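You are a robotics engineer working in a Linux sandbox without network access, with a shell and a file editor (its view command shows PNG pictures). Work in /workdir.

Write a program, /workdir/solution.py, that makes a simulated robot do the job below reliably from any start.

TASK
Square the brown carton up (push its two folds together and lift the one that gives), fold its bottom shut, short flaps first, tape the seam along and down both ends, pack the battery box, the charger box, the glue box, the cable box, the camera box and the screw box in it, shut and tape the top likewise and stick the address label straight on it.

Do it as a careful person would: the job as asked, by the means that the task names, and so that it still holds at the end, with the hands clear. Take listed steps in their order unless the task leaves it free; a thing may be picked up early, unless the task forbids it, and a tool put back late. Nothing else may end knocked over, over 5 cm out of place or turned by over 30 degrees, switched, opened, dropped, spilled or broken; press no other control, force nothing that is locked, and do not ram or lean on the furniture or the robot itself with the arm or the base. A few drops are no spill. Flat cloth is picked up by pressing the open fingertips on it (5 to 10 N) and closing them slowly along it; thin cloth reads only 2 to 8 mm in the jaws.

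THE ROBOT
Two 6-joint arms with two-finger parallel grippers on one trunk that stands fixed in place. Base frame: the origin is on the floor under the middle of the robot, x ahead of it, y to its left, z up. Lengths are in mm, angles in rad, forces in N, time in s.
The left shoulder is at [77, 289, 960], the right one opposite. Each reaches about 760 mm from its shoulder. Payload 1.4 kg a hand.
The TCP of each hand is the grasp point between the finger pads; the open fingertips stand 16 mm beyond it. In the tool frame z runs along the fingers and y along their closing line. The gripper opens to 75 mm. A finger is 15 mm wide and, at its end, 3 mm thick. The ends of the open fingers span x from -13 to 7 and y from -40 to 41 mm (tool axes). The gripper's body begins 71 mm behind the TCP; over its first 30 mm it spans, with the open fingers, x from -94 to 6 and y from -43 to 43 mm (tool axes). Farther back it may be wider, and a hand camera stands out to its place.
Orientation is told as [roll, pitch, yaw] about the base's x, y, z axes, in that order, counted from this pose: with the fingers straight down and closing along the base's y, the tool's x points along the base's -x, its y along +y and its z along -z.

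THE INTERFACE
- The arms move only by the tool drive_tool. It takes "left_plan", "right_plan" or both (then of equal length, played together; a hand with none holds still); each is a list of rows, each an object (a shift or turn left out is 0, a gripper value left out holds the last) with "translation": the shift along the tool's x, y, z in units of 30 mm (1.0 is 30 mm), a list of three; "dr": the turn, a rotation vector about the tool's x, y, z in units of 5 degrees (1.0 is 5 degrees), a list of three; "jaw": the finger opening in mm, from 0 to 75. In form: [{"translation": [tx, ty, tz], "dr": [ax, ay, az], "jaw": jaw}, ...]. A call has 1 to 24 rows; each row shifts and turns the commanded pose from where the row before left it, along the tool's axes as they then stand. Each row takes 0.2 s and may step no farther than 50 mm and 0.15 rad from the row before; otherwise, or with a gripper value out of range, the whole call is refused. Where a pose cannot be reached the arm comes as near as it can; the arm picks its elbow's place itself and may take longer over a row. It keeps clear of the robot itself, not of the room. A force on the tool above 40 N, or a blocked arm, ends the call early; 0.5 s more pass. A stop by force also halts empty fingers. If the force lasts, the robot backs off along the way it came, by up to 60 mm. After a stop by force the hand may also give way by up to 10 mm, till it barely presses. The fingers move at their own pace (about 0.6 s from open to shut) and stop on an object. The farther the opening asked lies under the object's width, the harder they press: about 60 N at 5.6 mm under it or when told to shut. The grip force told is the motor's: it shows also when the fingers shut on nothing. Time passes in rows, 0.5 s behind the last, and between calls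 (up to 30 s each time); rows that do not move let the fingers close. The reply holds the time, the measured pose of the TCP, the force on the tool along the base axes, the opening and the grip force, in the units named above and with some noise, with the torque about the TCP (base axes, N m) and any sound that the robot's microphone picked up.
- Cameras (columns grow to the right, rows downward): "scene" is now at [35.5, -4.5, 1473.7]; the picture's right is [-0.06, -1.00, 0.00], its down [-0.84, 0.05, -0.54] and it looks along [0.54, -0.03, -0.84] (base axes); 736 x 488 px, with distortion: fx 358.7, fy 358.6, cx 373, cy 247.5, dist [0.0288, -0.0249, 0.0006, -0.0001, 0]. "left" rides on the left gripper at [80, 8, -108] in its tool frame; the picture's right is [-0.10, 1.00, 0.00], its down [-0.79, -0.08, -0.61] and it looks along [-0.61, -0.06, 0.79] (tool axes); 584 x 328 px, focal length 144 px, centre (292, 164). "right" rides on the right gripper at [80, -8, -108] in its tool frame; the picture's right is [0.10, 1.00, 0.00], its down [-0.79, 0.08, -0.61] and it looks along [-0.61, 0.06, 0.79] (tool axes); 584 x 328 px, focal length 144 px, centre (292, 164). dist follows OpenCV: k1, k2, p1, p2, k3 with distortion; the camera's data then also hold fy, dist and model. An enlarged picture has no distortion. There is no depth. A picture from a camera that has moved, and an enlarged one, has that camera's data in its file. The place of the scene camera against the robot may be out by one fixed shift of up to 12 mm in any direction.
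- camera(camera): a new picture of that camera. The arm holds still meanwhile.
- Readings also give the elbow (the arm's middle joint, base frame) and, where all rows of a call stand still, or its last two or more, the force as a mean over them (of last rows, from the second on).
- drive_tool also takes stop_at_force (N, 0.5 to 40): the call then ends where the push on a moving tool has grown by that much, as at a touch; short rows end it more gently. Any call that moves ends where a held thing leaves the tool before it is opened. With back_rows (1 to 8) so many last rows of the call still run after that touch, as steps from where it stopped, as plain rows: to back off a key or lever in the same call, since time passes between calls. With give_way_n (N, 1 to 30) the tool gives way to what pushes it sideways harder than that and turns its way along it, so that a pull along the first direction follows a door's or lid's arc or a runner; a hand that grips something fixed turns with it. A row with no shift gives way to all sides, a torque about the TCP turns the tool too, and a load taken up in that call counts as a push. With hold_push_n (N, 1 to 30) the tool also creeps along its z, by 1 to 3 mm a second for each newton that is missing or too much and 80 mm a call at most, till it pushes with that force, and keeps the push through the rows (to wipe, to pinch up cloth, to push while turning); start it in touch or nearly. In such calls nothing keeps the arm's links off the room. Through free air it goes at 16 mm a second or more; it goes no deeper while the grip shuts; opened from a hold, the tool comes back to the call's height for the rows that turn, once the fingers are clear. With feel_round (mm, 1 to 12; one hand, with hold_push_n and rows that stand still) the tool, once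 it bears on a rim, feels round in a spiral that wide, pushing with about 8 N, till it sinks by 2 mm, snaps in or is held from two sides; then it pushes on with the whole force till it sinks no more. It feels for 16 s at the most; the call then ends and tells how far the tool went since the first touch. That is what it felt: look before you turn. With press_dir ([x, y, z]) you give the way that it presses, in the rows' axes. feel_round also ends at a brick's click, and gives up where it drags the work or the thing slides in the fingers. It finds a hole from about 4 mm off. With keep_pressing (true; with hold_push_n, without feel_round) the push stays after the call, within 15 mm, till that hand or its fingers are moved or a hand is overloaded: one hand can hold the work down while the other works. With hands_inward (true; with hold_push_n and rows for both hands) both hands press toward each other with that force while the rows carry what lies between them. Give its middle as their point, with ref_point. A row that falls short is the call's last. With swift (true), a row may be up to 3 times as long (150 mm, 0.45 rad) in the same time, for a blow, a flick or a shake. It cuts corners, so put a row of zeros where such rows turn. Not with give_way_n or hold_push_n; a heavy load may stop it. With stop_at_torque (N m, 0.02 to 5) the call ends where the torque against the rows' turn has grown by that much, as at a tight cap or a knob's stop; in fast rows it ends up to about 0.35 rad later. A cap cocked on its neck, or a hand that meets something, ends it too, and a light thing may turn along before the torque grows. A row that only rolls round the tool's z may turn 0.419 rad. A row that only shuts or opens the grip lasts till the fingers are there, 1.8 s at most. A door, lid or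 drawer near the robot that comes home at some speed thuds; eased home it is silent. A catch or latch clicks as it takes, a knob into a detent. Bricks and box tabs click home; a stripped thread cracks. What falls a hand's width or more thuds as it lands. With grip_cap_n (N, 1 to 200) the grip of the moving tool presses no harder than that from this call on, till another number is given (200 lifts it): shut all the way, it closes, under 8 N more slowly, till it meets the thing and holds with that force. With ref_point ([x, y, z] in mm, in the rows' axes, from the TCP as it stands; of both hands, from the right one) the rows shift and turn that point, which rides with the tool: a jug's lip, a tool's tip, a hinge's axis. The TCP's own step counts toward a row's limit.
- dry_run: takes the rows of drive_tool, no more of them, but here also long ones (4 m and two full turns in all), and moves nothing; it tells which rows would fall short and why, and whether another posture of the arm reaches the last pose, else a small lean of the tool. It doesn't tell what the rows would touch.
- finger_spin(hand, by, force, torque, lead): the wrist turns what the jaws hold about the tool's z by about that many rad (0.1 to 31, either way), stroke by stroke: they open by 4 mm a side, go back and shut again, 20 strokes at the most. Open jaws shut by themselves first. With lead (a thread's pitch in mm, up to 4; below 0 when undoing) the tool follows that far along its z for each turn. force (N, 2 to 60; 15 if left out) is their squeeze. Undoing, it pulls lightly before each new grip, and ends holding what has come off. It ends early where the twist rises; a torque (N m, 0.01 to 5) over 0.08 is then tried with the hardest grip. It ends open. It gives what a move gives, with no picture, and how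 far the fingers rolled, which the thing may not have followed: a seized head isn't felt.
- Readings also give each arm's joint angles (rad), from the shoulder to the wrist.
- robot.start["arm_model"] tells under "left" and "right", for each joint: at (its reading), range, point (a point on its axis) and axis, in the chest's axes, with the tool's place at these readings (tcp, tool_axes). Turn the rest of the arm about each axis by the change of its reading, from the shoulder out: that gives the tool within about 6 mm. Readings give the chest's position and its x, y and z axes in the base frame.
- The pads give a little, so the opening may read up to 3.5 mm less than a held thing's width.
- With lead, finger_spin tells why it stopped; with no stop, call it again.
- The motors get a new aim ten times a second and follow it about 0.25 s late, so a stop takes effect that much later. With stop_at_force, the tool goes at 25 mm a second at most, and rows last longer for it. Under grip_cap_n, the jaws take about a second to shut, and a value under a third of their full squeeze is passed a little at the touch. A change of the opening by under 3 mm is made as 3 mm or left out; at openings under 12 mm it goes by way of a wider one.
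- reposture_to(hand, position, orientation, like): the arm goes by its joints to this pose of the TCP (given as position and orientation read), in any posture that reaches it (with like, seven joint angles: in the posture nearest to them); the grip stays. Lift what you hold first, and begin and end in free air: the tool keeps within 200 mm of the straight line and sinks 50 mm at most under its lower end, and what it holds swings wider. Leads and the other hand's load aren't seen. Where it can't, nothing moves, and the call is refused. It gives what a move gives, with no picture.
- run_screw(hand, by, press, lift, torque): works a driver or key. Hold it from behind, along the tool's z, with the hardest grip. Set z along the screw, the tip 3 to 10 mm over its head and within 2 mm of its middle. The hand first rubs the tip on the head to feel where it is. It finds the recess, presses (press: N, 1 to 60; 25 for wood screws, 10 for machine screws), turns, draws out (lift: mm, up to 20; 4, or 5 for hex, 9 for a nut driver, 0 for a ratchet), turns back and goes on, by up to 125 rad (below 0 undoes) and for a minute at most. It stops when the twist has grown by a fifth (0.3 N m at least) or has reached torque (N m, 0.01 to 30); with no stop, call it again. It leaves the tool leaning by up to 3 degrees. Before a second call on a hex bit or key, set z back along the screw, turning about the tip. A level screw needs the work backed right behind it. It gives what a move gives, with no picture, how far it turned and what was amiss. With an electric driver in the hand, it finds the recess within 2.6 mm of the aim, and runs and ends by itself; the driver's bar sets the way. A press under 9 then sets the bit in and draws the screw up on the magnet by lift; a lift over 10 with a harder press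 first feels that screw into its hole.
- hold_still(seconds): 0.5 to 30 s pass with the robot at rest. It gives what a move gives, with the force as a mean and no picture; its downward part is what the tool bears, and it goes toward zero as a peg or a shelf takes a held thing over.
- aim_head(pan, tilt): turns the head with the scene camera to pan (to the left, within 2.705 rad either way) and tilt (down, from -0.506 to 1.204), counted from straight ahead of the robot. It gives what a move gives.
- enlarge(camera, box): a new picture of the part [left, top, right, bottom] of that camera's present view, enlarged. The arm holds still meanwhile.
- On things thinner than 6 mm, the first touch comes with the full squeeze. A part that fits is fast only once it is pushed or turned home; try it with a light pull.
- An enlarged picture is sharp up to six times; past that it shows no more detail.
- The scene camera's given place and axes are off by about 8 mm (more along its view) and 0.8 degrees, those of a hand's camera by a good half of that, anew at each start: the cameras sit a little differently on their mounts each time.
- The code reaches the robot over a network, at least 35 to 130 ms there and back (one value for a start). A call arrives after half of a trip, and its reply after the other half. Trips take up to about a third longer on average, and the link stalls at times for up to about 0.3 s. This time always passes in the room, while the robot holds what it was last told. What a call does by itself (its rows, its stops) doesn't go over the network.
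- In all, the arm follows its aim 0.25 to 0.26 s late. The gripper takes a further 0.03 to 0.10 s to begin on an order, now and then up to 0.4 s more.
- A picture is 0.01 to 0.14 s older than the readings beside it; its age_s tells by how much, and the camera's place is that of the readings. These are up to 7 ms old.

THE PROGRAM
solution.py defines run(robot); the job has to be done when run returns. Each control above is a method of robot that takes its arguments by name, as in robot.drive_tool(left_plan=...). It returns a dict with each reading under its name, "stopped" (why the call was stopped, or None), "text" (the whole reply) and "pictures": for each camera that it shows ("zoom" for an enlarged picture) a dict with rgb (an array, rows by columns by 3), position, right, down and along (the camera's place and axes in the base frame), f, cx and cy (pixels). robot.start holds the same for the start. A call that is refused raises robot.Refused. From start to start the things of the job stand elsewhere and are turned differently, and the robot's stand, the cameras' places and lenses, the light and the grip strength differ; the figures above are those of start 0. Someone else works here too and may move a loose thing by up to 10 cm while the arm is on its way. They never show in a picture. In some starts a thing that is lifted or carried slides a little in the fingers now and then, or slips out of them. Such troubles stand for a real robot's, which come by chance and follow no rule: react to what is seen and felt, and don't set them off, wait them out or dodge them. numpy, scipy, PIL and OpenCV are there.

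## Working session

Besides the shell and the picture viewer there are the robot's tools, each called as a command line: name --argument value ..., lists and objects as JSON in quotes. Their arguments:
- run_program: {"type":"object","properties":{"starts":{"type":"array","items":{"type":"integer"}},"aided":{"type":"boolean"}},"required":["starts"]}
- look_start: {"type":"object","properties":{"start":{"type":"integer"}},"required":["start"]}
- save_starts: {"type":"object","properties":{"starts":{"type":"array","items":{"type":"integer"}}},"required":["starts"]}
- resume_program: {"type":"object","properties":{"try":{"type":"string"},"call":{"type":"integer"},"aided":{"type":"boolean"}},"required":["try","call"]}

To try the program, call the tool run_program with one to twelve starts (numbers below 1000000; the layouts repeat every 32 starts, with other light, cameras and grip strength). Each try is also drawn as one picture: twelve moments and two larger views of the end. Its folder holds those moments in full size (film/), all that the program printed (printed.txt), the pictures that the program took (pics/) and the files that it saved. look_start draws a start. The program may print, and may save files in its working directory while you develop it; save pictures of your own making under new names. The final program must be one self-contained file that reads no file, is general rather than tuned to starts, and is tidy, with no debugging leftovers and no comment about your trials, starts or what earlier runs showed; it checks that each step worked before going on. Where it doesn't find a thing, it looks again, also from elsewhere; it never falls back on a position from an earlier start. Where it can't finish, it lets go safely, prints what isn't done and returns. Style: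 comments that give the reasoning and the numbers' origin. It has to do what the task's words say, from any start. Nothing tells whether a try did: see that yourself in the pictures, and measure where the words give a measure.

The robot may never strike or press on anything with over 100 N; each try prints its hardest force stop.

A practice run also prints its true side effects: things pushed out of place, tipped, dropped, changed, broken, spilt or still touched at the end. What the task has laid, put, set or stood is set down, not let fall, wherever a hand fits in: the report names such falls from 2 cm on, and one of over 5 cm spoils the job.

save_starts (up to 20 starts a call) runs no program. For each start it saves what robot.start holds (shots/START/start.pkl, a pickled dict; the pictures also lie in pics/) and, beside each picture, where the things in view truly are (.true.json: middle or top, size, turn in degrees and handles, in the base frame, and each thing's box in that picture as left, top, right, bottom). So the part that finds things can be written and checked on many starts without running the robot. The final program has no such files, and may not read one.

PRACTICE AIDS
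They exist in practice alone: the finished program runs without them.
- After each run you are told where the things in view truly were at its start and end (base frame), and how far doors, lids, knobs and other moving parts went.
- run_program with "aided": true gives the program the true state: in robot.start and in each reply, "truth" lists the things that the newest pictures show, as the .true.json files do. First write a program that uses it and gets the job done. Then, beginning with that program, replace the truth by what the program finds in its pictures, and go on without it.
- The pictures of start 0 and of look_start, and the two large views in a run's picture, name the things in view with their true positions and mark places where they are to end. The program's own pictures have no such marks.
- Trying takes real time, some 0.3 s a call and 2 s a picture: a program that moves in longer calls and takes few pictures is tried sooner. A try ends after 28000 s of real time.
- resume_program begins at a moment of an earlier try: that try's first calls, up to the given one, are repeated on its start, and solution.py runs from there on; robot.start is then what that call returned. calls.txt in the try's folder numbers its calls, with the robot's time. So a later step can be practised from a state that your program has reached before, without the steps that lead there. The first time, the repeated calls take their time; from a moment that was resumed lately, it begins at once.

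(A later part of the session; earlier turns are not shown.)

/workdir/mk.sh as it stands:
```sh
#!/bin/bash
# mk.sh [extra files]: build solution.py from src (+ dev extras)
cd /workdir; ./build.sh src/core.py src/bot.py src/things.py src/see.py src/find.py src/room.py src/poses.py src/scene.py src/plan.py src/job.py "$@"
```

```bash
cd /workdir && ./mk.sh src/dbg.py && tail -5 solution.py && cat tmp/kin.txt | cut -c1-200 | head -50
```

```text
    return ok and name != STOP_AFTER
Job.attempt = attempt
_run = run
def run(robot):
    _run(Spy(robot))
0: near 294 tip [400. -50.   0.] tape [400. -80.  42.] pack [370. -35.   0.] sq [ 470. -140.    0.] {'put': 3} calls 53 pics 6 T 125 cpu 4 []
  FAILED make room: the cable lies out of reach in go>make_room>park
1: near 336 tip [415. -35.   0.] tape [415. -80.  42.] pack [400.  -5.   0.] sq [ 515. -100.    0.] {'put': 8, 'slide_flat': 1, 'carry': 8} calls 574 pics 81 T 1224 cpu 22 []
2: near 339 tip [415. -35.   0.] tape [415. -80.  42.] pack [400.  -5.   0.] sq [ 515. -100.    0.] {'put': 8, 'slide_flat': 1, 'carry': 8} calls 574 pics 81 T 1225 cpu 22 []
3: near 216 tip [400. -50.   0.] tape [400. -80.  42.] pack [370. -35.   0.] sq [ 455. -240.   -8.] {'put': 12, 'slide_flat': 1, 'carry': 3} calls 273 pics 44 T 561 cpu 34 ['tape the bottom 20s']
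  FAILED tape the bottom: the gun could not be picked up in go>tape>fetch
  right reach 0 make_room>park>take (make room)
  right reach 0 tape>fetch>park>take (tape the bottom)
4: near 282 tip [400. -50.   0.] tape [400. -80.  42.] pack [370. -35.   0.] sq [455. -80.   8.] {'put': 8, 'slide_flat': 2, 'carry': 8} calls 586 pics 82 T 1251 cpu 24 []
5: near 237 tip [385. -50.   0.] tape [400. -80.  42.] pack [370. -35.   0.] sq [ 440. -260.   -8.] {'put': 10, 'slide_flat': 1, 'carry': 9} calls 612 pics 88 T 1282 cpu 42 ['stick the label on 15s']
  right gun -12 square_up>square_once (square the carton up)
  right reach 0 square_up>square_once (square the carton up)
  right reach -1 tape>put (tape the top)
6: near 240 tip [400. -50.   0.] tape [400. -80.  42.] pack [370. -35.   0.] sq [470. -60.  -8.] {'put': 7, 'slide_flat': 1, 'carry': 8} calls 562 pics 79 T 1189 cpu 22 []
7: near 339 tip [415. -35.   0.] tape [415. -80.  42.] pack [400.  -5.   0.] sq [515. -80.   0.] {'put': 7, 'slide_flat': 1, 'carry': 8} calls 561 pics 79 T 1199 cpu 22 []
8: near 291 tip [400. -50.   0.] tape [400. -80.  42.] pack [370. -35.   0.] sq [ 496.4 -172.    -9. ] {'put': 7, 'carry': 8} calls 550 pics 78 T 1173 cpu 22 []
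9: near 210 tip [400. -50.   0.] tape [400. -80.  42.] pack [370. -35.   0.] sq [ 470. -120.    0.] {'put': 6, 'slide_flat': 1, 'carry': 8} calls 548 pics 77 T 1170 cpu 23 []
10: near 249 tip [385. -50.   0.] tape [400. -80.  42.] pack [370. -35.   0.] sq [ 440. -260.   -8.] {'put': 12, 'slide_flat': 1, 'carry': 3} calls 273 pics 44 T 563 cpu 39 ['tape the bottom 25s']
  FAILED tape the bottom: the gun could not be picked up in go>tape>fetch
  right gun -12 square_up>square_once (square the carton up)
  right reach 0 square_up>square_once (square the carton up)
11: near 246 tip [400. -50.   0.] tape [400. -80.  42.] pack [370. -35.   0.] sq [ 470. -160.    0.] {'put': 6, 'slide_flat': 1, 'carry': 8} calls 553 pics 77 T 1195 cpu 23 []
12: near 189 tip [385. -50.   0.] tape [400. -80.  42.] pack [370. -35.   0.] sq [ 470. -160.   -8.] {'put': 8, 'slide_flat': 1, 'carry': 8} calls 572 pics 81 T 1208 cpu 23 []
13: near 240 tip [385. -50.   0.] tape [400. -80.  42.] pack [370. -35.   0.] sq [ 440. -260.   -8.] {'put': 5} calls 71 pics 9 T 148 cpu 7 []
  FAILED make room: the right hand cannot reach [ 240. -775.  824.] in go>make_room>park>g>put>go
14: near 183 tip [340.  -5.   0.] tape [400. -80.  42.] pack [340.  -5.   0.] sq [ 455. -220.   -8.] {'put': 9, 'slide_flat': 1, 'carry': 8} calls 578 pics 83 T 1230 cpu 40 ['stick the label on 16s']
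15: near 336 tip [415. -35.   0.] tape [415. -80.  42.] pack [400.  -5.   0.] sq [ 515. -200.   -8.] {} calls 20 pics 0 T 68 cpu 3 []
  FAILED make room: the cable lies out of reach in go>make_room>park
16: near 336 tip [415. -35.   0.] tape [415. -80.  42.] pack [400.  -5.   0.] sq [515. -80.   0.] {'put': 7, 'slide_flat': 1, 'carry': 8} calls 561 pics 79 T 1199 cpu 22 []
17: near 285 tip [400. -50.   0.] tape [400. -80.  42.] pack [370. -35.   0.] sq [ 521.5 -121.6  -15. ] {'put': 7, 'carry': 8} calls 550 pics 78 T 1168 cpu 22 []
18: near 204 tip [355. -50.   0.] tape [400. -80.  42.] pack [355. -50.   0.] sq [ 455. -240.   -8.] {'put': 6} calls 83 pics 11 T 169 cpu 8 []
  FAILED make room: the right hand cannot reach [ 507. -775.  824.] in go>make_room>park>g>put>go
19: near 234 tip [400. -50.   0.] tape [400. -80.  42.] pack [370. -35.   0.] sq [470. -60.   0.] {'put': 6, 'slide_flat': 1, 'carry': 8} calls 551 pics 77 T 1176 cpu 22 []
20: near 246 tip [400. -50.   0.] tape [400. -80.  42.] pack [370. -35.   0.] sq [440. -60.   8.] {'put': 10, 'slide_flat': 3, 'carry': 9} calls 637 pics 90 T 1345 cpu 34 []
  left stand -6 square_up>square_once>hold_ledge (square the carton up)
21: near 195 tip [355. -50.   0.] tape [400. -80.  42.] pack [355. -50.   0.] sq [ 455. -220.   -8.] {'put': 7, 'slide_flat': 1, 'carry': 8} calls 564 pics 79 T 1209 cpu 36 ['stick the label on 15s']
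22: near 249 tip [400. -50.   0.] tape [400. -80.  42.] pack [370. -35.   0.] sq [470. -80.   8.] {'put': 6, 'slide_flat': 1, 'carry': 8} calls 549 pics 77 T 1175 cpu 21 []
23: near 258 tip [400. -50.   0.] tape [400. -80.  42.] pack [370. -35.   0.] sq [ 455. -240.   -8.] {'put': 12, 'slide_flat': 2, 'carry': 3} calls 285 pics 45 T 579 cpu 40 ['tape the bottom 25s']
  FAILED tape the bottom: the gun could not be picked up in go>tape>fetch
24: near 249 tip [385. -50.   0.] tape [400. -80.  42.] pack [370. -35.   0.] sq [ 455. -220.   -8.] {'put': 9, 'slide_flat': 1, 'carry': 8} calls 587 pics 83 T 1242 cpu 25 []
25: near 282 tip [400. -50.   0.] tape [400. -80.  42.] pack [370. -35.   0.] sq [ 485. -120.    0.] {'put': 8, 'slide_flat': 1, 'carry': 8} calls 572 pics 81 T 1209 cpu 22 []
26: near 195 tip [340. -50.   0.] tape [400. -80.  42.] pack [340. -50.   0.] sq [ 455. -180.   -8.] {'put': 7, 'slide_flat': 1, 'carry': 7} calls 549 pics 76 T 1180 cpu 24 []
27: near 189 tip [400. -50.   0.] tape [400. -80.  42.] pack [370. -35.   0.] sq [ 470. -120.    0.] {'put': 7, 'slide_flat': 1, 'carry': 8} calls 562 pics 79 T 1199 cpu 23 []
28: near 255 tip [400. -50.   0.] tape [400. -80.  42.] pack [370. -35.   0.] sq [ 470. -120.    0.] {} calls 20 pics 0 T 69 cpu 3 []
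  FAILED make room: the charger lies out of reach in go>make_room>park
29: near 195 tip [370. -50.   0.] tape [400. -80.  42.] pack [355. -50.   0.] sq [ 455. -180.   -8.] {'put': 5, 'slide_flat': 1, 'carry': 9} calls 555 pics 78 T 1193 cpu 39 ['stick the label on 17s']
30: near 207 tip [400. -50.   0.] tape [400. -80.  42.] pack [370. -35.   0.] sq [ 470. -120.    0.] {'put': 1} calls 31 pics 2 T 88 cpu 4 []
  FAILED make room: the left hand cannot reach [560. -26. 820.] in go>make_room>park>take>go
31: near 237 tip [385. -50.   0.] tape [400. -80.  42.] pack [370. -35.   0.] sq [ 455. -180.   -8.] {} calls 20 pics 0 T 69 cpu 4 []
  FAILED make room: the charger lies out of reach in go>make_room>park
```

run_program --starts '[19,26]' --aided true

```text
start 19: the program ran to its end; ended at 631 s after 344 calls; force stops 0; side effects: order gun is still touched; picture: runs/064_start19/film.png
truly, at the start (base frame, mm): battery box middle [333.0, 139.0, 749.0], turned -29.0 degrees; brown carton inside top [439.0, -35.0, 828.0], turned -75.0 degrees; charger box middle [343.0, 254.0, 757.0], turned -23.0 degrees; glue box middle [514.0, 265.0, 753.0], turned 80.0 degrees; cable box middle [321.0, 376.0, 752.0], turned -53.0 degrees; camera box middle [673.0, 101.0, 751.0], turned -119.0 degrees; screw box middle [441.0, 265.0, 750.0], turned 91.0 degrees; address label middle [633.0, 225.0, 815.0], turned -80.0 degrees; brown carton left bottom flap middle [386.0, -13.0, 749.0], turned to 0.0 degrees (shut 90.0, open 0.0); brown carton front bottom flap middle [391.0, -48.0, 742.0], turned to 0.0 degrees (shut 90.0, open 0.0); brown carton left wall middle [473.0, 11.0, 749.0], turned to 2.0 degrees (shut 90.0, open 0.0); brown carton back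 bottom flap middle [436.0, -212.0, 752.0], turned to 0.0 degrees (shut 90.0, open 0.0); brown carton back wall middle [526.0, -187.0, 752.0], turned to 178.0 degrees (shut 90.0, open 0.0); brown carton left top flap middle [560.0, 34.0, 749.0], turned to 0.0 degrees (shut 90.0, open 0.0); label feeder middle [659.0, 230.0, 777.0], turned -80.0 degrees; brown carton back top flap middle [617.0, -163.0, 752.0], turned to 0.0 degrees (shut 90.0, open 0.0)
truly, at the end (base frame, mm): brown carton middle [275.0, -155.0, 879.0], turned -44.0 degrees; battery box middle [360.0, 448.0, 749.0], turned -45.0 degrees; brown carton inside top [334.0, -92.0, 925.0], turned -44.0 degrees; charger box middle [343.0, 254.0, 757.0], turned -23.0 degrees; glue box middle [514.0, 265.0, 753.0], turned 80.0 degrees; cable box middle [321.0, 376.0, 752.0], turned -53.0 degrees; camera box middle [413.0, 343.0, 751.0], turned -88.0 degrees; screw box middle [441.0, 265.0, 750.0], turned 91.0 degrees; address label middle [633.0, 225.0, 815.0], turned -80.0 degrees; red tape gun middle [203.0, 45.0, 1066.0], turned -46.0 degrees; brown carton left bottom flap middle [278.0, -37.0, 920.0], turned to 93.9 degrees (shut 90.0, open 0.0); brown carton left wall middle [249.0, -8.0, 875.0], turned to 89.8 degrees (shut 90.0, open 0.0); brown carton back bottom flap middle [364.0, -61.0, 931.0], turned to 90.2 degrees (shut 90.0, open 0.0); brown carton front bottom flap middle [303.0, -123.0, 930.0], turned to 90.2 degrees (shut 90.0, open 0.0); brown carton left top flap middle [253.0, -10.0, 785.0], turned to -0.0 degrees (shut 90.0, open 0.0); brown carton back wall middle [397.0, -31.0, 882.0], turned to 90.2 degrees (shut 90.0, open 0.0)
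truly, parts that move: brown carton left bottom flap turns from 90 (shut) to 0 (open) degrees: 0 at the start, -0.6 to 159.1 on the way, 93.9 at the end; brown carton front bottom flap turns from 90 (shut) to 0 (open) degrees: 0 at the start, -0.1 to 90.3 on the way, 90.2 at the end; brown carton left wall turns from 90 (shut) to 0 (open) degrees: 2 at the start, 2 to 93 on the way, 89.8 at the end; brown carton back bottom flap turns from 90 (shut) to 0 (open) degrees: 0 at the start, 0 to 90.3 on the way, 90.2 at the end; brown carton back wall turns from 90 (shut) to 0 (open) degrees: 178 at the start, 45 to 178 on the way, 90.2 at the end; brown carton left top flap turns from 90 (shut) to 0 (open) degrees: 0 at the start, 0 to 0 on the way, -0 at the end; brown carton back top flap turns from 90 (shut) to 0 (open) degrees: 0 at the start, 0 to 0.4 on the way, 0.4 at the end; brown carton front top flap turns from 90 (shut) to 0 (open) degrees: 0 at the start, 0 to 1.9 on the way, 0.8 at the end
fold the long bottom flaps: a long flap springs back too far
tape the bottom: a move was cut short ({'right': "row 1 (row 1: the arm would meet the robot's body; short by 5.0 mm and 0.017 rad)"})
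backing off: a move was cut short ({'right': "row 1 (row 1: the arm would meet the robot's body; short by 18.0 mm and 0.087 rad)"})
tape the bottom: the right hand has no clear way to [ 456. -588.  819.]
backing off: a move was cut short ({'right': "row 1 (row 1: the arm would meet the robot's body; short by 17.0 mm and 0.07 rad)"})
tape the bottom: the right hand has no clear way to [ 456. -588.  819.]
backing off: a move was cut short ({'right': "row 1 (row 1: the arm would meet the robot's body; short by 17.0 mm and 0.07 rad)"})
Not done: tape the bottom; stand it upright; pack the battery box; pack the charger box; pack the glue box; pack the cable box; pack the camera box; pack the screw box; fold the short top flaps; fold the long top flaps; tape the top; stick the label on; put the tape gun back; clear the hands

start 26: the program ran to its end; ended at 890 s after 523 calls; force stops 0; side effects: none; picture: runs/064_start26/film.png
truly, at the start (base frame, mm): brown carton middle [390.0, -155.0, 742.0], turned -90.0 degrees; battery box middle [256.0, 39.0, 749.0], turned 30.0 degrees; brown carton inside top [345.0, -155.0, 828.0], turned -90.0 degrees; charger box middle [313.0, 295.0, 757.0], turned 63.0 degrees; glue box middle [221.0, 191.0, 753.0], turned -89.0 degrees; cable box middle [287.0, 148.0, 752.0], turned 101.0 degrees; camera box middle [505.0, 207.0, 751.0], turned 126.0 degrees; screw box middle [414.0, 137.0, 750.0], turned -177.0 degrees; address label middle [565.0, 100.0, 815.0], turned -90.0 degrees; brown carton left bottom flap middle [300.0, -120.0, 749.0], turned to 0.0 degrees (shut 90.0, open 0.0); brown carton front bottom flap middle [296.0, -155.0, 742.0], turned to 0.0 degrees (shut 90.0, open 0.0); brown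 carton left wall middle [390.0, -120.0, 749.0], turned to 2.0 degrees (shut 90.0, open 0.0); brown carton left top flap middle [480.0, -120.0, 749.0], turned to 0.0 degrees (shut 90.0, open 0.0); brown carton front top flap middle [484.0, -155.0, 742.0], turned to 0.0 degrees (shut 90.0, open 0.0); brown carton back bottom flap middle [296.0, -325.0, 752.0], turned to 0.0 degrees (shut 90.0, open 0.0); brown carton back wall middle [390.0, -325.0, 752.0], turned to 178.0 degrees (shut 90.0, open 0.0)
truly, at the end (base frame, mm): brown carton middle [446.0, -54.0, 792.0], turned -90.0 degrees; battery box middle [370.0, -62.0, 756.0], turned -93.0 degrees; brown carton inside top [359.0, -55.0, 748.0], turned -90.0 degrees; charger box middle [412.0, -53.0, 774.0], turned -90.0 degrees; glue box middle [221.0, 191.0, 753.0], turned -89.0 degrees; cable box middle [379.0, 414.0, 752.0], turned 103.0 degrees; camera box middle [321.0, 399.0, 751.0], turned -180.0 degrees; screw box middle [386.0, 353.0, 750.0], turned -167.0 degrees; address label middle [565.0, 100.0, 815.0], turned -90.0 degrees; red tape gun middle [444.0, -641.0, 769.0], turned 18.0 degrees
truly, parts that move: brown carton left bottom flap turns from 90 (shut) to 0 (open) degrees: 0 at the start, -0.4 to 161.6 on the way, 89.7 at the end; brown carton front bottom flap turns from 90 (shut) to 0 (open) degrees: 0 at the start, -0.1 to 90.3 on the way, 89.9 at the end; brown carton left wall turns from 90 (shut) to 0 (open) degrees: 2 at the start, 2 to 92.9 on the way, 89.7 at the end; brown carton left top flap turns from 90 (shut) to 0 (open) degrees: 0 at the start, -1.1 to 0 on the way, -1.1 at the end; brown carton front top flap turns from 90 (shut) to 0 (open) degrees: 0 at the start,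 -1.5 to 1.4 on the way, -1.5 at the end; brown carton back bottom flap turns from 90 (shut) to 0 (open) degrees: 0 at the start, 0 to 90.3 on the way, 89.8 at the end; brown carton back wall turns from 90 (shut) to 0 (open) degrees: 178 at the start, 45 to 178 on the way, 90.3 at the end; brown carton back top flap turns from 90 (shut) to 0 (open) degrees: 0 at the start, 0 to 0.4 on the way, 0.4 at the end
pack the charger box: a move was cut short (stopped in row 5 (left hand): the held thing left the tool; the commanded pose is now the measured one)
pack the charger box: the charger is not in sight
pack the charger box: the charger is not in sight
Not done: pack the charger box; pack the glue box; pack the cable box; pack the camera box; pack the screw box; fold the short top flaps; fold the long top flaps; tape the top; stick the label on; put the tape gun back; clear the hands
```

```bash
cd /workdir && grep -v ' m[0-9]' runs/064_start26/log.txt | cut -c1-220 | sed -n 18,200p
```

```text
[ 40   77] carton [ 388.5 -150.2    0.2] inside [345.0, -155.0, 828.0] -90.0 bb=0 
[ 40   77] gun [ 397.7 -617.5    5. ] [399.0, -623.0, 769.0] 5.0 tilt 0 @40
[ 40   77] label [562.4 104.8   0.2] [565.0, 100.0, 815.0] -90.0 tilt 0 @40
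[ 40   77] battery [254.2  42.7  29.8] [256.0, 39.0, 749.0] 30.0 tilt 0 @40
[ 40   77] charger [310.1 298.6  63. ] [313.0, 295.0, 757.0] 63.0 tilt 0 @40
[ 40   77] glue [218.8 194.6 -88.3] [221.0, 191.0, 753.0] -89.0 tilt 0 @40
[ 40   77] cable [284.8 152.  -78.9] [287.0, 148.0, 752.0] 101.0 tilt 0 @40
[ 40   77] camera [502.1 212.3 -53.1] [505.0, 207.0, 751.0] 126.0 tilt 0 @40
[ 40   77] screw [411.9 141.8   3.8] [414.0, 137.0, 750.0] -177.0 tilt 0 @40
[ 40   77] ===== make room
[ 40   77] > make_room
[ 40   77]  > park battery
[ 40   77]   > take battery
[ 42   88]    FIT battery 1.00 [42] [254.   42.7  29.5] | true [256.0, 39.0, 749.0] 30.0 tilt 0 @42
[ 51   98]   > put left [230. 374.  90.]
[ 58  108]    FIT battery 1.00 [58] [231.9 373.8  90.4] | true [237.0, 371.0, 749.0] 90.0 tilt 0 @58
[ 58  108]  > park gun
[ 58  108]   > take gun
[ 60  111]    FIT gun 0.75 [60] [ 397.3 -620.4    5.6] | true [399.0, -623.0, 769.0] 5.0 tilt 0 @60
[ 69  120]   > put right [ 430. -635.   20.]
[ 77  128]    FIT gun 0.69 [77] [ 435.7 -635.1   19.7] | true [433.0, -639.0, 769.0] 19.0 tilt 0 @77
[ 77  128]  > park camera
[ 77  128]   > take camera
[ 79  133]    FIT camera 1.00 [79] [501.6 209.6 -54. ] | true [505.0, 207.0, 751.0] 126.0 tilt 0 @79
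[ 85  140]   > put left [320. 404.   0.]
[ 93  149]    FIT camera 1.00 [93] [317.  402.1   0.5] | true [321.0, 399.0, 751.0] -180.0 tilt 0 @93
[ 93  149]  > park cable
[ 93  149]   > take cable
[ 95  153]    FIT cable 1.00 [95] [284.2 152.1 -79.8] | true [287.0, 148.0, 752.0] 101.0 tilt 0 @95
[103  162]   > put left [395. 374. -90.]
[111  171]    FIT cable 1.00 [111] [394.9 371.4 -89.6] | true [399.0, 368.0, 752.0] 90.0 tilt 0 @111
[111  171] ===== square the carton up
[114  179] FIT carton 1.00 [114] [ 388.5 -149.9    0.1    2.     0.     0.     0.     0.     0.     0.     0.     0.     0. ] | true inside [345.0, -155.0, 828.0] -90.0 bb=0 rb=-0 rw=2 
[114  179] > slide_flat [ 455. -160.   -8.]
[128  211] FIT carton 1.00 [128] [ 448.2 -162.5   -8.9    2.     0.     0.     0.     0.     0.     0.     0.     0.     0. ] | true inside [406.0, -161.0, 828.0] -99.0 bb=0 rb=-0 rw=2 
[128  211] > square_once
[128  211]  > hold_ledge
[131  220]   FIT carton 0.95 [131] [ 451.  -165.9   -8.3    2.     0.     0.     0.     0.     0.     0.     0.     0.     0. ] | true inside [406.0, -161.0, 828.0] -99.0 lb=0 fb=0 lw=2 bb=0 rb=-0 rw=2 
[153  247]  FIT carton 0.92 [153] [ 458.5 -159.2   -9.    35.6    0.     0.     0.     0.     0.     0.     0.     0.     0. ] | true inside [415.0, -157.0, 829.0] -99.0 lb=-0 fb=1 bb=0 rb=-0 rw=35 rt=-0 
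[166  293] FIT carton 0.76 [166] [ 462.8 -144.7   -7.2   89.6    0.6    0.     0.4    3.1    0.4    0.     0.8    0.     0. ] | true inside [421.0, -153.0, 829.0] -97.0 rb=-0 rw=93 
[166  293] ===== turn its bottom up
[167  293] FIT carton 0.96 [167] [ 462.  -153.4   -7.1   92.5   -0.1    0.     1.     2.6    0.2    0.1    0.9    0.     0. ] | true inside [421.0, -153.0, 829.0] -97.0 rb=-0 rw=93 
[167  293] > carry
[172  303]  FIT carton 0.78 [171, 172] [ 462.3 -155.8   -7.2   94.9   -0.1    0.     1.     2.6    0.2    0.1    0.9    0.     0. ] | true inside [421.0, -153.0, 829.0] -97.0 lb=-0 lw=93 lt=0 rb=-0 rw=93 rt=-0 
[188  326] FIT carton 0.98 [188] [386.6 -96.6  -0.9  90.9  -0.1   0.    1.1   4.1   0.5  -0.9   0.6   0.    0. ] | true inside [345.0, -100.0, 828.0] -91.0 rb=-0 rw=91 
[188  326] > carry
[192  336]  FIT carton 0.92 [191, 192] [385.9 -95.7  -1.4  90.7  -0.1   0.    1.1   4.1   0.5  -0.9   0.6   0.    0. ] | true inside [345.0, -100.0, 828.0] -91.0 lb=-0 lw=91 lt=0 rb=-0 rw=91 rt=-0 
[208  362] FIT carton 0.95 [208] [381.3 -96.4  -0.9  90.5  -0.4   1.7   0.2   4.1  -0.3  -2.4   1.2   0.8   1. ] | true inside [383.0, -100.0, 921.0] -91.0 rb=-0 rw=90 
[208  362] ===== fold the short bottom flaps
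[208  362] > fold_short_flaps
[209  362]  FIT carton 0.96 [209] [381.3 -96.3  -0.8  90.5  -0.3   1.5   0.2   4.1  -0.3  -2.3   1.2   0.8   1. ] | true inside [383.0, -100.0, 921.0] -91.0 rb=-0 rw=90 
[227  405]  FIT carton 0.95 [227] [383.  -97.   -1.   90.   88.    1.7  86.8  -0.5  -0.4  -2.3   1.1   0.    1. ] | true inside [384.0, -100.0, 921.0] -91.0 rb=91 rw=90 
[227  405] ===== fold the long bottom flaps
[227  405] > crease_long_flaps
[228  405]  FIT carton 0.95 [228] [383.  -97.   -0.9  90.   87.8   1.7  85.7  -0.5  -0.4  -2.3   1.1   0.    1. ] | true inside [384.0, -100.0, 921.0] -91.0 rb=91 rw=90 
[250  455]  FIT carton 0.60 [250] [359.1 -87.6 -11.8  92.   87.8  43.5  85.3  53.2   0.3  -2.3   0.5   0.6   1. ] | true inside [360.0, -92.0, 921.0] -103.0 rb=91 rw=88 rt=-0 
[250  455] ===== tape the bottom
[250  455] > tape
[251  455]  FIT carton 0.76 [251] [357.6 -87.9 -13.1  91.5  87.8  37.8  85.3  53.9   0.8  -2.3   2.7   2.4   1. ] | true inside [360.0, -92.0, 921.0] -103.0 rb=91 rw=88 rt=-0 
[251  455]  > carry
[255  463]   FIT carton 0.81 [254, 255] [357.8 -89.8 -13.2  88.4  87.8  37.8  85.3  53.9   0.8  -2.3   2.7   2.4   1. ] | true inside [360.0, -92.0, 921.0] -103.0 lb=96 fb=53 lw=88 lt=0 rb=91 rw=88 rt=-0 
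[271  488]  FIT carton 0.88 [271] [399.7 -77.6  40.4  91.   87.8  33.7  85.   52.1   0.5  -5.4   1.5   1.7   1. ] | true inside [403.0, -82.0, 921.0] -50.0 
[271  488]  > take gun
[273  492]   FIT gun 0.98 [273] [ 433.  -636.3   19.4] | true [433.0, -639.0, 769.0] 19.0 tilt 0 @273
[282  500]  FIT carton 0.88 [282] [399.7 -77.5  40.4  91.   87.8  33.5  84.6  52.1   0.5  -5.7   1.1   1.7   1. ] | true inside [403.0, -82.0, 921.0] -50.0 
[282  500]  > lay_tape
[284  510]   > shut_long_flaps [399.7 -77.5  40.4]
[293  525]   > see_gun_in_hand
[295  525]    FIT slip 0.73 [294, 295] [-1.7  0.1 -2.9  0.2 -1.   0.7] | true [573.0, -283.0, 989.0] 128.0 tilt 91 @295
[324  579]  > put right [ 433.  -636.3   19.4]
[335  607]   FIT gun 0.96 [335] [ 443.3 -639.2   18.5] | true [444.0, -641.0, 769.0] 18.0 tilt 0 @335
[337  611]  FIT carton 0.92 [337] [377.1 -53.1  41.7  89.4  90.   89.9  90.   90.    0.3  -7.5   1.1   1.8   1. ] | true inside [380.0, -58.0, 921.0] -49.0 
[337  611] ===== stand it upright
[338  611] FIT carton 0.93 [338] [377.  -53.   41.7  89.3  90.   87.2  89.   90.    0.3  -7.3   1.1   1.8   1. ] | true inside [380.0, -58.0, 921.0] -49.0 
[338  611] > carry
[342  619]  FIT carton 0.80 [341, 342] [382.3 -55.3  41.7  90.5  90.   87.2  89.   90.    0.3  -7.3   1.1   1.8   1. ] | true inside [380.0, -58.0, 921.0] -49.0 lb=95 fb=90 lw=90 lt=0 rb=90 rw=90 rt=-0 
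[357  642] FIT carton 0.95 [357] [381.  -93.1   0.2  89.9  90.   88.5  87.   90.    0.2  -7.3   1.7   1.5   1. ] | true inside [383.0, -97.0, 921.0] -90.0 rb=90 rw=90 
[357  642] > carry
[361  651]  FIT carton 0.84 [360, 361] [379.4 -92.3   0.4  89.9  90.   88.5  87.   90.    0.2  -7.3   1.7   1.5   1. ] | true inside [383.0, -97.0, 921.0] -90.0 lb=95 fb=90 lw=90 lt=0 rb=90 rw=90 rt=-0 
[379  679] FIT carton 0.98 [379] [382.1 -95.    0.2  90.   90.   88.5  87.   90.2   0.4   3.7   0.9   1.5   2. ] | true inside [430.0, -99.0, 829.0] -90.0 rw=90 rt=-0 
[379  679] > carry
[383  689]  FIT carton 0.93 [382, 383] [381.2 -94.    0.4  89.4  90.   88.5  87.   90.2   0.4   3.7   0.9   1.5   2. ] | true inside [430.0, -99.0, 829.0] -90.0 lb=94 fb=90 lw=90 lt=0 bb=90 rw=90 rt=-0 
[401  718] FIT carton 0.99 [401] [384.9 -94.5  -0.6  89.7  90.   83.1  87.   90.2   0.1   3.7   0.3   1.9   3. ] | true inside [387.0, -99.0, 748.0] -91.0 rw=90 rt=-0 
[401  718] ===== pack the battery box
[401  718] > pack battery
[402  718]  FIT carton 0.99 [402] [385.  -94.6  -0.6  89.7  90.   77.   87.   90.2   0.1   3.7   0.2   1.9   3. ] | true inside [387.0, -99.0, 748.0] -91.0 rw=90 rt=-0 
[402  718]  > carry
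[406  726]   FIT carton 0.66 [405, 406] [383.5 -93.8  -0.6  89.9  90.   77.   87.   90.2   0.1   3.7   0.2   1.9   3. ] | true inside [387.0, -99.0, 748.0] -91.0 lb=92 lw=90 lt=0 rb=90 rw=90 rt=-0 
[422  747]  FIT carton 0.99 [422] [356.7 -47.1  -0.3  89.7  90.   71.1  87.   90.2   0.2   3.7   0.1   1.7   3. ] | true inside [358.0, -51.0, 748.0] -90.0 rt=-0 
[422  747]  > take battery
[424  749]   FIT battery 1.00 [424] [233.2 373.8  90.4] | true [237.0, 371.0, 749.0] 90.0 tilt 0 @424
[445  784] ===== pack the charger box
[445  784] > pack charger
[448  790]  FIT carton 0.99 [448] [353.5 -50.5   1.7  89.6  90.   66.5  87.   90.2   0.2   3.7   0.6   1.8   3. ] | true inside [355.0, -55.0, 748.0] -89.0 rt=0 
[448  790]  > take charger
[450  793]   FIT charger 1.00 [450] [309.7 298.1  62.7] | true [313.0, 295.0, 757.0] 63.0 tilt 0 @450
[468  821]  EXC pack Failed('a move was cut short (stopped in row 5 (left hand): the held thing left the tool; the commanded pose is now the measured one)')
[468  821] > back_off
[471  826] > pack charger
[475  833]  FIT carton 0.00 [475] [351.2 -39.8   6.7  89.7  90.   66.5  87.   90.2   1.4   3.7   0.6   1.8   3. ] | true inside [395.0, 207.0, 748.0] -77.0 lb=90 lw=90 lt=-1 bt=0 
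[477  834]  FIT carton 0.34 [477] [346.9 284.4 -46.1 120.7  90.   66.4  86.7  90.5  17.4   3.2  -1.8   0.5   3. ] | true inside [395.0, 207.0, 748.0] -77.0 lb=90 lw=90 lt=-1 bt=0 
[477  834]  FIT carton 0.24 [477] [341.3 223.4 -29.3  82.1  90.   66.2  86.9  90.2  -5.9   4.9  -2.8  -5.2   3. ] | true inside [395.0, 207.0, 748.0] -77.0 lb=90 lw=90 lt=-1 bt=0 
[477  834]  FIT carton 0.58 [477] [383.8 212.2   8.6  86.7  90.   64.6  86.   90.2  -2.   -0.8   5.4  -4.    3. ] | true inside [395.0, 207.0, 748.0] -77.0 lb=90 lw=90 lt=-1 bt=0 
[477  834]  FIT carton 0.99 [477] [391.9 211.   13.1  89.6  90.   66.4  84.7  90.2  -0.4   1.7   6.1  -0.3   3. ] | true inside [395.0, 207.0, 748.0] -77.0 lb=90 lw=90 lt=-1 bt=0 
[477  834]  FIT carton 0.99 [477] [392.  211.   13.1  89.6  90.   66.4  85.8  90.2  -0.3   1.7   5.5  -0.3   3. ] | true inside [395.0, 207.0, 748.0] -77.0 lb=90 lw=90 lt=-1 bt=0 
[477  834]  FIT carton 0.94 [477] [390.1 217.8  13.1  87.3  90.   66.5  83.2  90.2   1.3  -0.3  -1.5  -0.5   3. ] | true inside [395.0, 207.0, 748.0] -77.0 lb=90 lw=90 lt=-1 bt=0 
[477  834]  FIT carton 0.32 [477] [377.4 250.1  42.4  82.6  90.   66.5  87.   90.5   0.9   0.1  -4.1   2.8   3. ] | true inside [395.0, 207.0, 748.0] -77.0 lb=90 lw=90 lt=-1 bt=0 
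[478  834]  FIT carton 0.95 [478] [392.5 210.8  13.1  89.8  90.   66.8  84.2  90.2  -1.    1.7   6.5  -0.7   3. ] | true inside [395.0, 207.0, 748.0] -77.0 lb=90 lw=90 lt=-1 bt=0 
[478  834]  > carry
[483  845]   FIT carton 0.56 [482, 483] [391.9 210.7  12.8  89.   90.   66.8  84.2  90.2  -1.    1.7   6.5  -0.7   3. ] | true inside [395.0, 207.0, 748.0] -77.0 lb=90 lw=90 lt=-1 rb=90 rw=90 rt=0 
[499  871]  FIT carton 0.84 [499] [357.3 -51.1   0.5  89.6  90.   63.7  84.2  90.2  -1.   -1.1   8.3  -0.4   3. ] | true inside [359.0, -55.0, 748.0] -90.0 rt=0 
[507  877]  EXC pack Failed('the charger is not in sight')
[507  877] > back_off
[510  880] > pack charger
[512  881]  FIT carton 0.86 [512] [357.3 -51.    0.5  89.6  90.   61.2  84.2  90.2  -1.   -1.1   8.3  -0.5   3. ] | true inside [359.0, -55.0, 748.0] -90.0 rt=0 
[520  887]  EXC pack Failed('the charger is not in sight')
[520  887] > back_off
```

View /workdir/runs/064_start26/film.png

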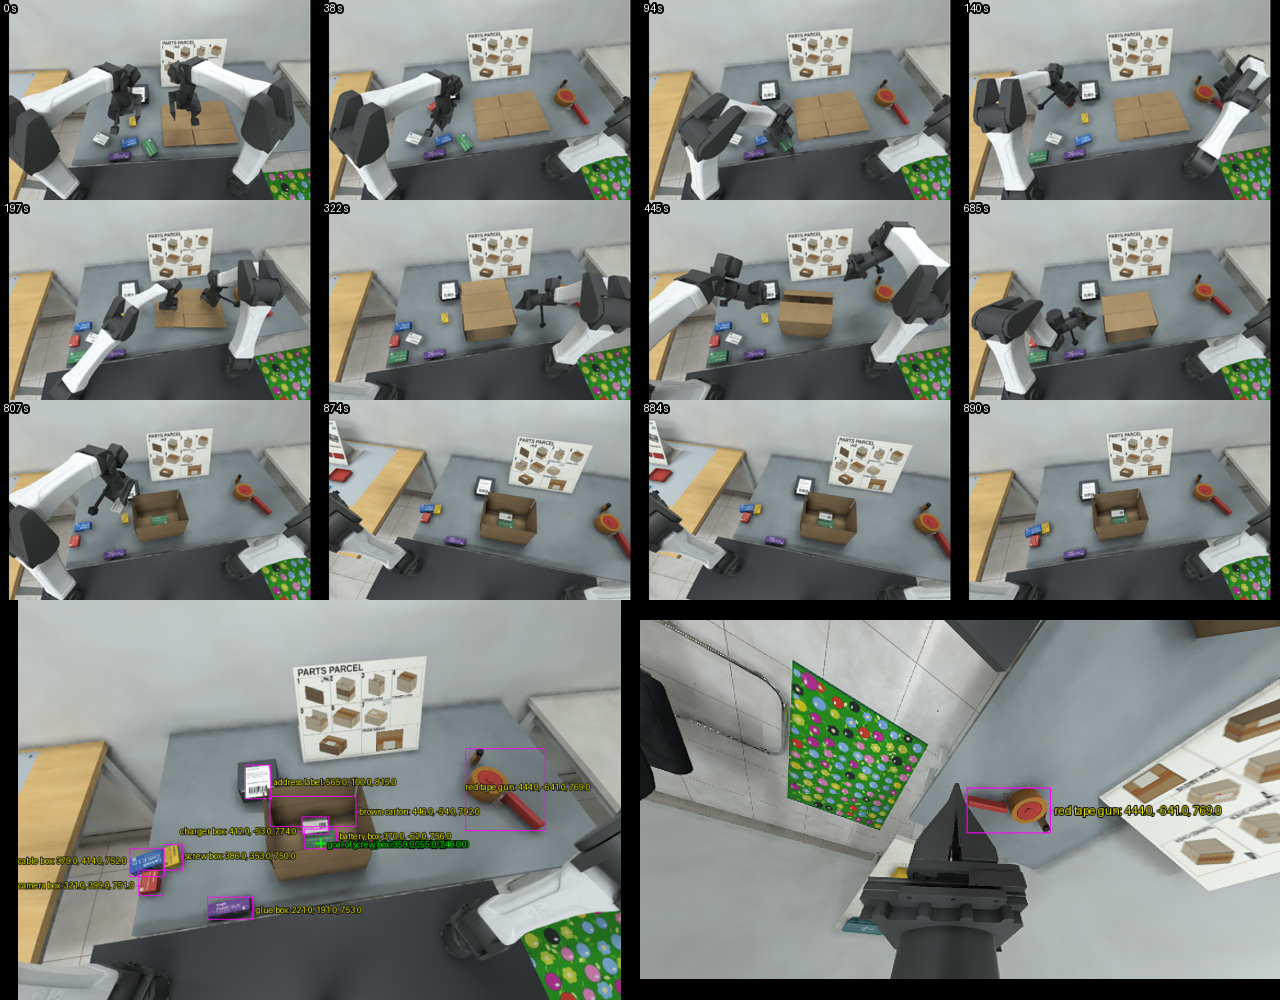

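```bash
cd /workdir && awk '/^\[ ?(42[2-9]|4[3-7][0-9]) /' runs/064_start26/log.txt | grep -v FIT | cut -c1-200; echo; awk '/^\[ ?(22[7-9]|2[3-4][0-9]|250|28[2-9]|29[0-9]|3[0-2][0-9]) /' runs/064_start26/log.txt | grep -v FIT | cut -c1-200
```

```text
[422  747]  > take battery
[423  749]   m8 l:[233 380 798] lag[-1  2  2] P[0 0 0] w75 
[425  750]   m2 l:[232 379 771] lag[1 2 2] P[0 0 0] w75 
[426  751]   m1 l:[231 380 771] lag[2 2 2] P[0 0 0] w75 
[427  752]   m1 l:[235 383 773] lag[-2 -1  0] P[0 0 0] w75 
[428  752]   m1 l:[230 379 772] lag[3 3 1] P[0 0 0] w75 
[429  754]   m4 l:[231 380 745] lag[2 1 0] P[0 0 0] w75 
[430  754]   m1 l:[236 385 745] lag[-3 -3  0] P[0 0 0] w75 
[431  757]   m1 l:[238 386 744] lag[-5 -4  1] P[0 0 0] w52 
[432  758]   m1 l:[238 386 744] lag[-5 -4  1] P[0 0 0] w52 
[433  759]   m5 l:[234 382 801] lag[-1  0 -1] P[0 0 0] w52 
[434  765]  m24 l:[399 218 921] lag[ -42 -277   50] P[0 0 0] w52 
[435  770]  m24 l:[353 -64 970] lag[4 5 1] P[0 0 0] w52 
[436  771]  m1 l:[354 -61 968] lag[2 2 3] P[0 0 0] w52 
[437  772]  m1 l:[356 -60 969] lag[1 1 3] P[0 0 0] w52 
[438  775]  m12 l:[350 -55 791] lag[ 4 -1  5] P[0 0 0] w52 
[439  776]  m3 l:[354 -61 767] lag[ 0  5 -5] P[0 0 0] w52 
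[440  776]  m1 l:[358 -61 766] lag[-4  6 -3] P[0 0 0] w52 
[441  777]  m1 l:[359 -61 766] lag[-5  6 -4] P[0 0 0] w52 
[442  778]  m3 l:[365 -69 761] lag[-11  14 -11] P[0 0 0] w52 
[443  779]  m1 l:[365 -69 761] lag[-11  14 -11] P[0 0 0] w61 
[444  781]  m6 l:[352 -51 793] lag[ 2 -4  3] P[0 0 0] w61 
[445  784]  m9 l:[357 -57 974] lag[ 0 -2 -2] P[0 0 0] w61 
[445  784] ===== pack the charger box
[445  784] > pack charger
[446  789]  m24 l:[197 535 986] lag[-45   7  -2] P[0 0 0] w0 
[447  790]  m2 l:[150 540 985] lag[ 2  3 -1] P[0 0 0] w0 
[448  790]  > take charger
[449  793]   m10 l:[312 305 812] lag[2 1 2] P[0 0 0] w70 
[451  794]   m2 l:[312 304 786] lag[2 1 1] P[0 0 0] w70 
[452  794]   m1 l:[312 305 786] lag[2 0 1] P[0 0 0] w70 
[453  795]   m1 l:[313 305 786] lag[0 0 1] P[0 0 0] w70 
[454  797]   m4 l:[310 305 758] lag[3 0 1] P[0 0 0] w70 
[455  798]   m1 l:[311 305 758] lag[2 1 1] P[0 0 0] w70 
[456  799]   m1 l:[313 306 759] lag[1 0 0] P[0 0 0] w45 
[457  800]   m1 l:[313 306 759] lag[1 0 0] P[0 0 0] w45 
[458  801]   m5 l:[314 307 813] lag[ 0 -2  1] P[0 0 0] w45 
[459  807]  m24 l:[380 113 962] lag[ -26 -176    9] P[0 0 0] w45 
[460  811]  m18 l:[352 -65 970] lag[2 3 2] P[0 0 0] w45 
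[461  812]  m1 l:[353 -64 970] lag[0 1 2] P[0 0 0] w45 
[462  815]  m11 l:[388 -60 807] lag[4 2 6] P[0 0 0] w45 
[463  816]  m3 l:[396 -57 794] lag[  4   0 -11] P[0 0 0] w45 
[464  817]  m1 l:[398 -58 792] lag[ 2  1 -9] P[0 0 0] w46 
[465  818]  m1 l:[399 -58 792] lag[ 2  1 -8] P[0 0 0] w46 
[466  819]  m3 l:[400 -58 791] lag[  1   1 -20] P[0 0 0] w46 
[467  820]  m1 l:[407 -65 778] lag[-7  8 -7] P[0 0 0] w56 
[468  821]  m6 l:[395 -58 796] lag[0 0 0] P[0 0 0] w54 stopped in row 5 (left hand): the held thing left the tool; the commanded pose is now the measured one
[468  821]  EXC pack Failed('a move was cut short (stopped in row 5 (left hand): the held thing left the tool; the commanded pose is now the measured one)')
[468  821] > back_off
[469  823]  m3 l:[394 -58 795] lag[1 0 1] P[0 0 0] w54 r:[ 151 -546  986] lag[0 1 0] P[0 0 0] w0 
[470  824]  m6 l:[383 -55 862] lag[ 0 -2  2] P[0 0 0] w54 
[471  826]  m4 r:[ 152 -548 1019] lag[-1  4  7] P[0 0 0] w0 
[471  826] > pack charger
[472  831]  m24 l:[216 539 973] lag[-64   3  11] P[0 0 0] w0 
[473  832]  m3 l:[151 542 982] lag[0 0 2] P[0 0 0] w0 
[474  833]  m2 r:[ 152 -543  979] lag[-1  1  5] P[0 0 0] w0 
[478  834]  > carry
[479  838]   m12 l:[354 369 808] lag[2 0 3] P[0 0 0] w0 

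[227  405] ===== fold the long bottom flaps
[227  405] > crease_long_flaps
[229  410]  m24 l:[ 275  -15 1056] lag[ -1 -60 -23] P[0 0 0] w0 
[230  412]  m3 l:[ 271  -76 1031] lag[3 0 2] P[0 0 0] w0 
[231  417]  m24 r:[ 443 -126 1086] lag[ 49   7 -53] P[0 0 0] w0 
[232  418]  m2 r:[ 493 -115 1034] lag[-1 -3 -1] P[0 0 0] w0 
[233  420]  m3 l:[271 -77 997] lag[3 2 1] P[0 0 0] w0 r:[ 492 -115  997] lag[ 0 -4  1] P[0 0 0] w0 
[234  420]  m1 l:[272 -75 996] lag[2 0 2] P[0 0 0] w0 r:[ 491 -117  997] lag[ 1 -2  1] P[0 0 0] w0 
[235  421]  m1 l:[273 -77 998] lag[1 1 0] P[0 0 0] w0 
[236  422]  m3 l:[295 -76 999] lag[-6  1 -1] P[2 0 0] w0 r:[ 471 -116  998] lag[ 6 -3  1] P[-2  0  0] w0 
[237  424]  m4 l:[312 -73 998] lag[-4 -3  0] P[ 5  0 -1] w0 r:[ 452 -120  996] lag[6 2 2] P[-5  0 -1] w0 
[238  425]  m4 l:[321 -74 994] lag[ 5 -2 -1] P[ 4  0 -2] w0 r:[ 448 -120  995] lag[-8  2 -2] P[-3  0 -2] w0 
[239  426]  m4 l:[342 -77 982] lag[1 0 0] P[ 4  0 -4] w0 r:[ 430 -119  987] lag[-6  1 -5] P[-4  0 -4] w0 
[240  428]  m2 l:[341 -77 982] lag[1 1 0] P[ 4  0 -4] w0 r:[ 423 -119  982] lag[1 1 0] P[-5  0 -5] w0 
[241  429]  m4 l:[349 -77 964] lag[3 1 2] P[ 3  0 -5] w0 r:[ 403 -118  959] lag[11  1  7] P[-3  0 -6] w0 
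[242  430]  m3 l:[355 -79 949] lag[-1  2 -1] P[ 1  0 -5] w0 r:[ 412 -117  949] lag[ 1  0 -1] P[-1  0 -4] w0 
[243  431]  m2 l:[349 -80 932] lag[1 4 0] P[ 0  0 -5] w0 r:[ 426 -115  941] lag[-10  -2  -9] P[ 0  0 -5] w0 
[244  432]  m2 l:[349 -81 932] lag[1 4 0] P[ 0  0 -5] w0 r:[ 424 -116  936] lag[-9 -1 -4] P[ 0  0 -6] w0 
[245  433]  m2 l:[351 -80 931] lag[-1  3  1] P[ 0  0 -9] w0 r:[ 421 -119  927] lag[-5  1  5] P[ 0  0 -9] w0 
[247  445]  m19 l:[ 346   74 1005] lag[0 0 1] P[0 0 0] w0 r:[ 418 -267 1006] lag[ 2  0 -1] P[0 0 0] w0 
[248  450]  m23 l:[152 540 984] lag[-1  2  0] P[0 0 0] w0 
[249  455]  m23 r:[ 151 -542  985] lag[ 0 -1 -1] P[0 0 0] w0 
[250  455] ===== tape the bottom
[250  455] > tape
[282  500]  > lay_tape
[283  506]   m24 r:[ 609 -513  947] lag[  0 215 131] P[0 0 0] w22 
[284  510]   m20 r:[ 612 -299 1079] lag[-3  0 -1] P[0 0 0] w22 
[284  510]   > shut_long_flaps [399.7 -77.5  40.4]
[285  516]    m24 l:[ 342  -16 1040] lag[ 29 -27 -34] P[0 0 0] w75 
[286  517]    m2 l:[ 366  -47 1001] lag[4 3 5] P[0 0 0] w75 
[287  518]    m1 l:[ 370  -44 1002] lag[1 1 4] P[0 0 0] w75 
[288  519]    m1 l:[ 370  -45 1005] lag[0 2 1] P[0 0 0] w75 
[289  520]    m4 l:[369 -43 972] lag[1 0 3] P[0 0 0] w68 
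[290  521]    m2 l:[366 -39 949] lag[ 5 -4 14] P[ 0  0 -5] w58 
[291  522]    m3 l:[361 -33 927] lag[  9 -10  22] P[ 0  0 -9] w48 
[292  523]    m3 l:[372 -44 923] lag[-1  1  8] P[  2  -2 -11] w42 
[293  525]   m4 r:[ 592 -275 1045] lag[-3  0 -2] P[0 0 0] w22 
[293  525]   > see_gun_in_hand
[296  526]   m2 r:[ 493 -198  876] lag[-3  1 -1] P[0 0 0] w22 
[297  527]   m1 r:[ 490 -199  875] lag[0 1 0] P[0 0 0] w22 
[298  528]   m3 r:[ 474 -177  874] lag[ 9 -7  1] P[-3  3  0] w22  rip
[299  529]   m2 r:[ 470 -166  874] lag[ 8 -7  1] P[-3  3  0] w22 
[300  531]   m7 r:[ 468 -158  924] lag[ 5 -5 -6] P[-3  3  1] w22  rip
[301  532]   m2 r:[ 439 -133  937] lag[ 29 -25 -13] P[-3  3  1] w22  rip
[302  534]   m9 r:[ 428 -117  936] lag[12 -4  6] P[-1  1 -4] w22  rip
[303  536]   m5 r:[417 -98 936] lag[10 -4  1] P[-1  1 -6] w22  rip
[304  538]   m6 r:[396 -71 936] lag[ 8 -4  0] P[-1  1 -6] w22  rip
[305  539]   m4 l:[372 -43 970] lag[-1  0  1] P[0 0 0] w42 
[306  542]   m14 l:[431 -14 972] lag[-1  2 -2] P[0 0 0] w0 
[307  544]   m7 l:[429  -6 924] lag[ 2 -6  6] P[  0   0 -11] w0 
[308  547]   m10 r:[375 -43 937] lag[ 6 -5 -1] P[-1  1 -6] w22  rip, rip
[309  549]   m10 r:[354 -19 937] lag[ 3 -4  0] P[-1  1 -6] w22  rip, rip
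[310  553]   m17 r:[335   4 936] lag[ 1 -6  1] P[-1  1 -6] w22  rip
[311  557]   m17 r:[316  24 937] lag[-1 -3  0] P[-1  1 -6] w22  rip
[312  559]   m4 r:[308  31 937] lag[ 0 -4 -1] P[-1  1 -4] w22  rip
[313  560]   m1 r:[306  34 937] lag[-1 -4  0] P[-1  1 -4] w22 
[314  560]   m1 r:[300  40 935] lag[ 2 -7  2] P[-1  1 -4] w22 
[315  561]   m1 r:[290  48 918] lag[  9 -12  19] P[-1  1 -4] w22 
[316  563]   m6 r:[292  44 910] lag[-2  4  2] P[ 3 -3 -1] w22 
[317  564]   m2 r:[294  46 903] lag[ 0  1 -3] P[ 3 -3 -1] w22 
[318  566]   m4 r:[295  50 885] lag[  0  -4 -10] P[ 3 -3 -1] w22 
[319  566]   m1 r:[290  49 880] lag[ 2 -1 -5] P[ 3 -3 -3] w22 
[320  568]   m5 r:[276  71 874] lag[ 0 -2  1] P[0 0 0] w22 
[321  570]   m8 r:[263  81 865] lag[0 1 7] P[0 0 0] w22 
[322  573]   m10 r:[265  84 984] lag[-1 -2  1] P[0 0 0] w22 
[323  574]   m5 l:[430  18 969] lag[1 0 1] P[0 0 0] w0 
[324  579]  m20 l:[152 538 981] lag[0 4 3] P[0 0 0] w0 
[324  579]  > put right [ 433.  -636.3   19.4]
[325  586]   m24 r:[ 299  -82 1007] lag[ 284 -553 -183] P[0 0 0] w22  snap
[326  591]   m24 r:[ 421 -138  999] lag[ 163 -498 -175] P[0 0 0] w22 
[327  597]   m24 r:[ 547 -494 1037] lag[  37 -141 -213] P[0 0 0] w22 
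[328  600]   m14 r:[ 586 -642  832] lag[-2  7 -8] P[0 0 0] w22 
[329  602]   m4 r:[ 583 -640  783] lag[ 0  4 -4] P[0 0 0] w22 
```

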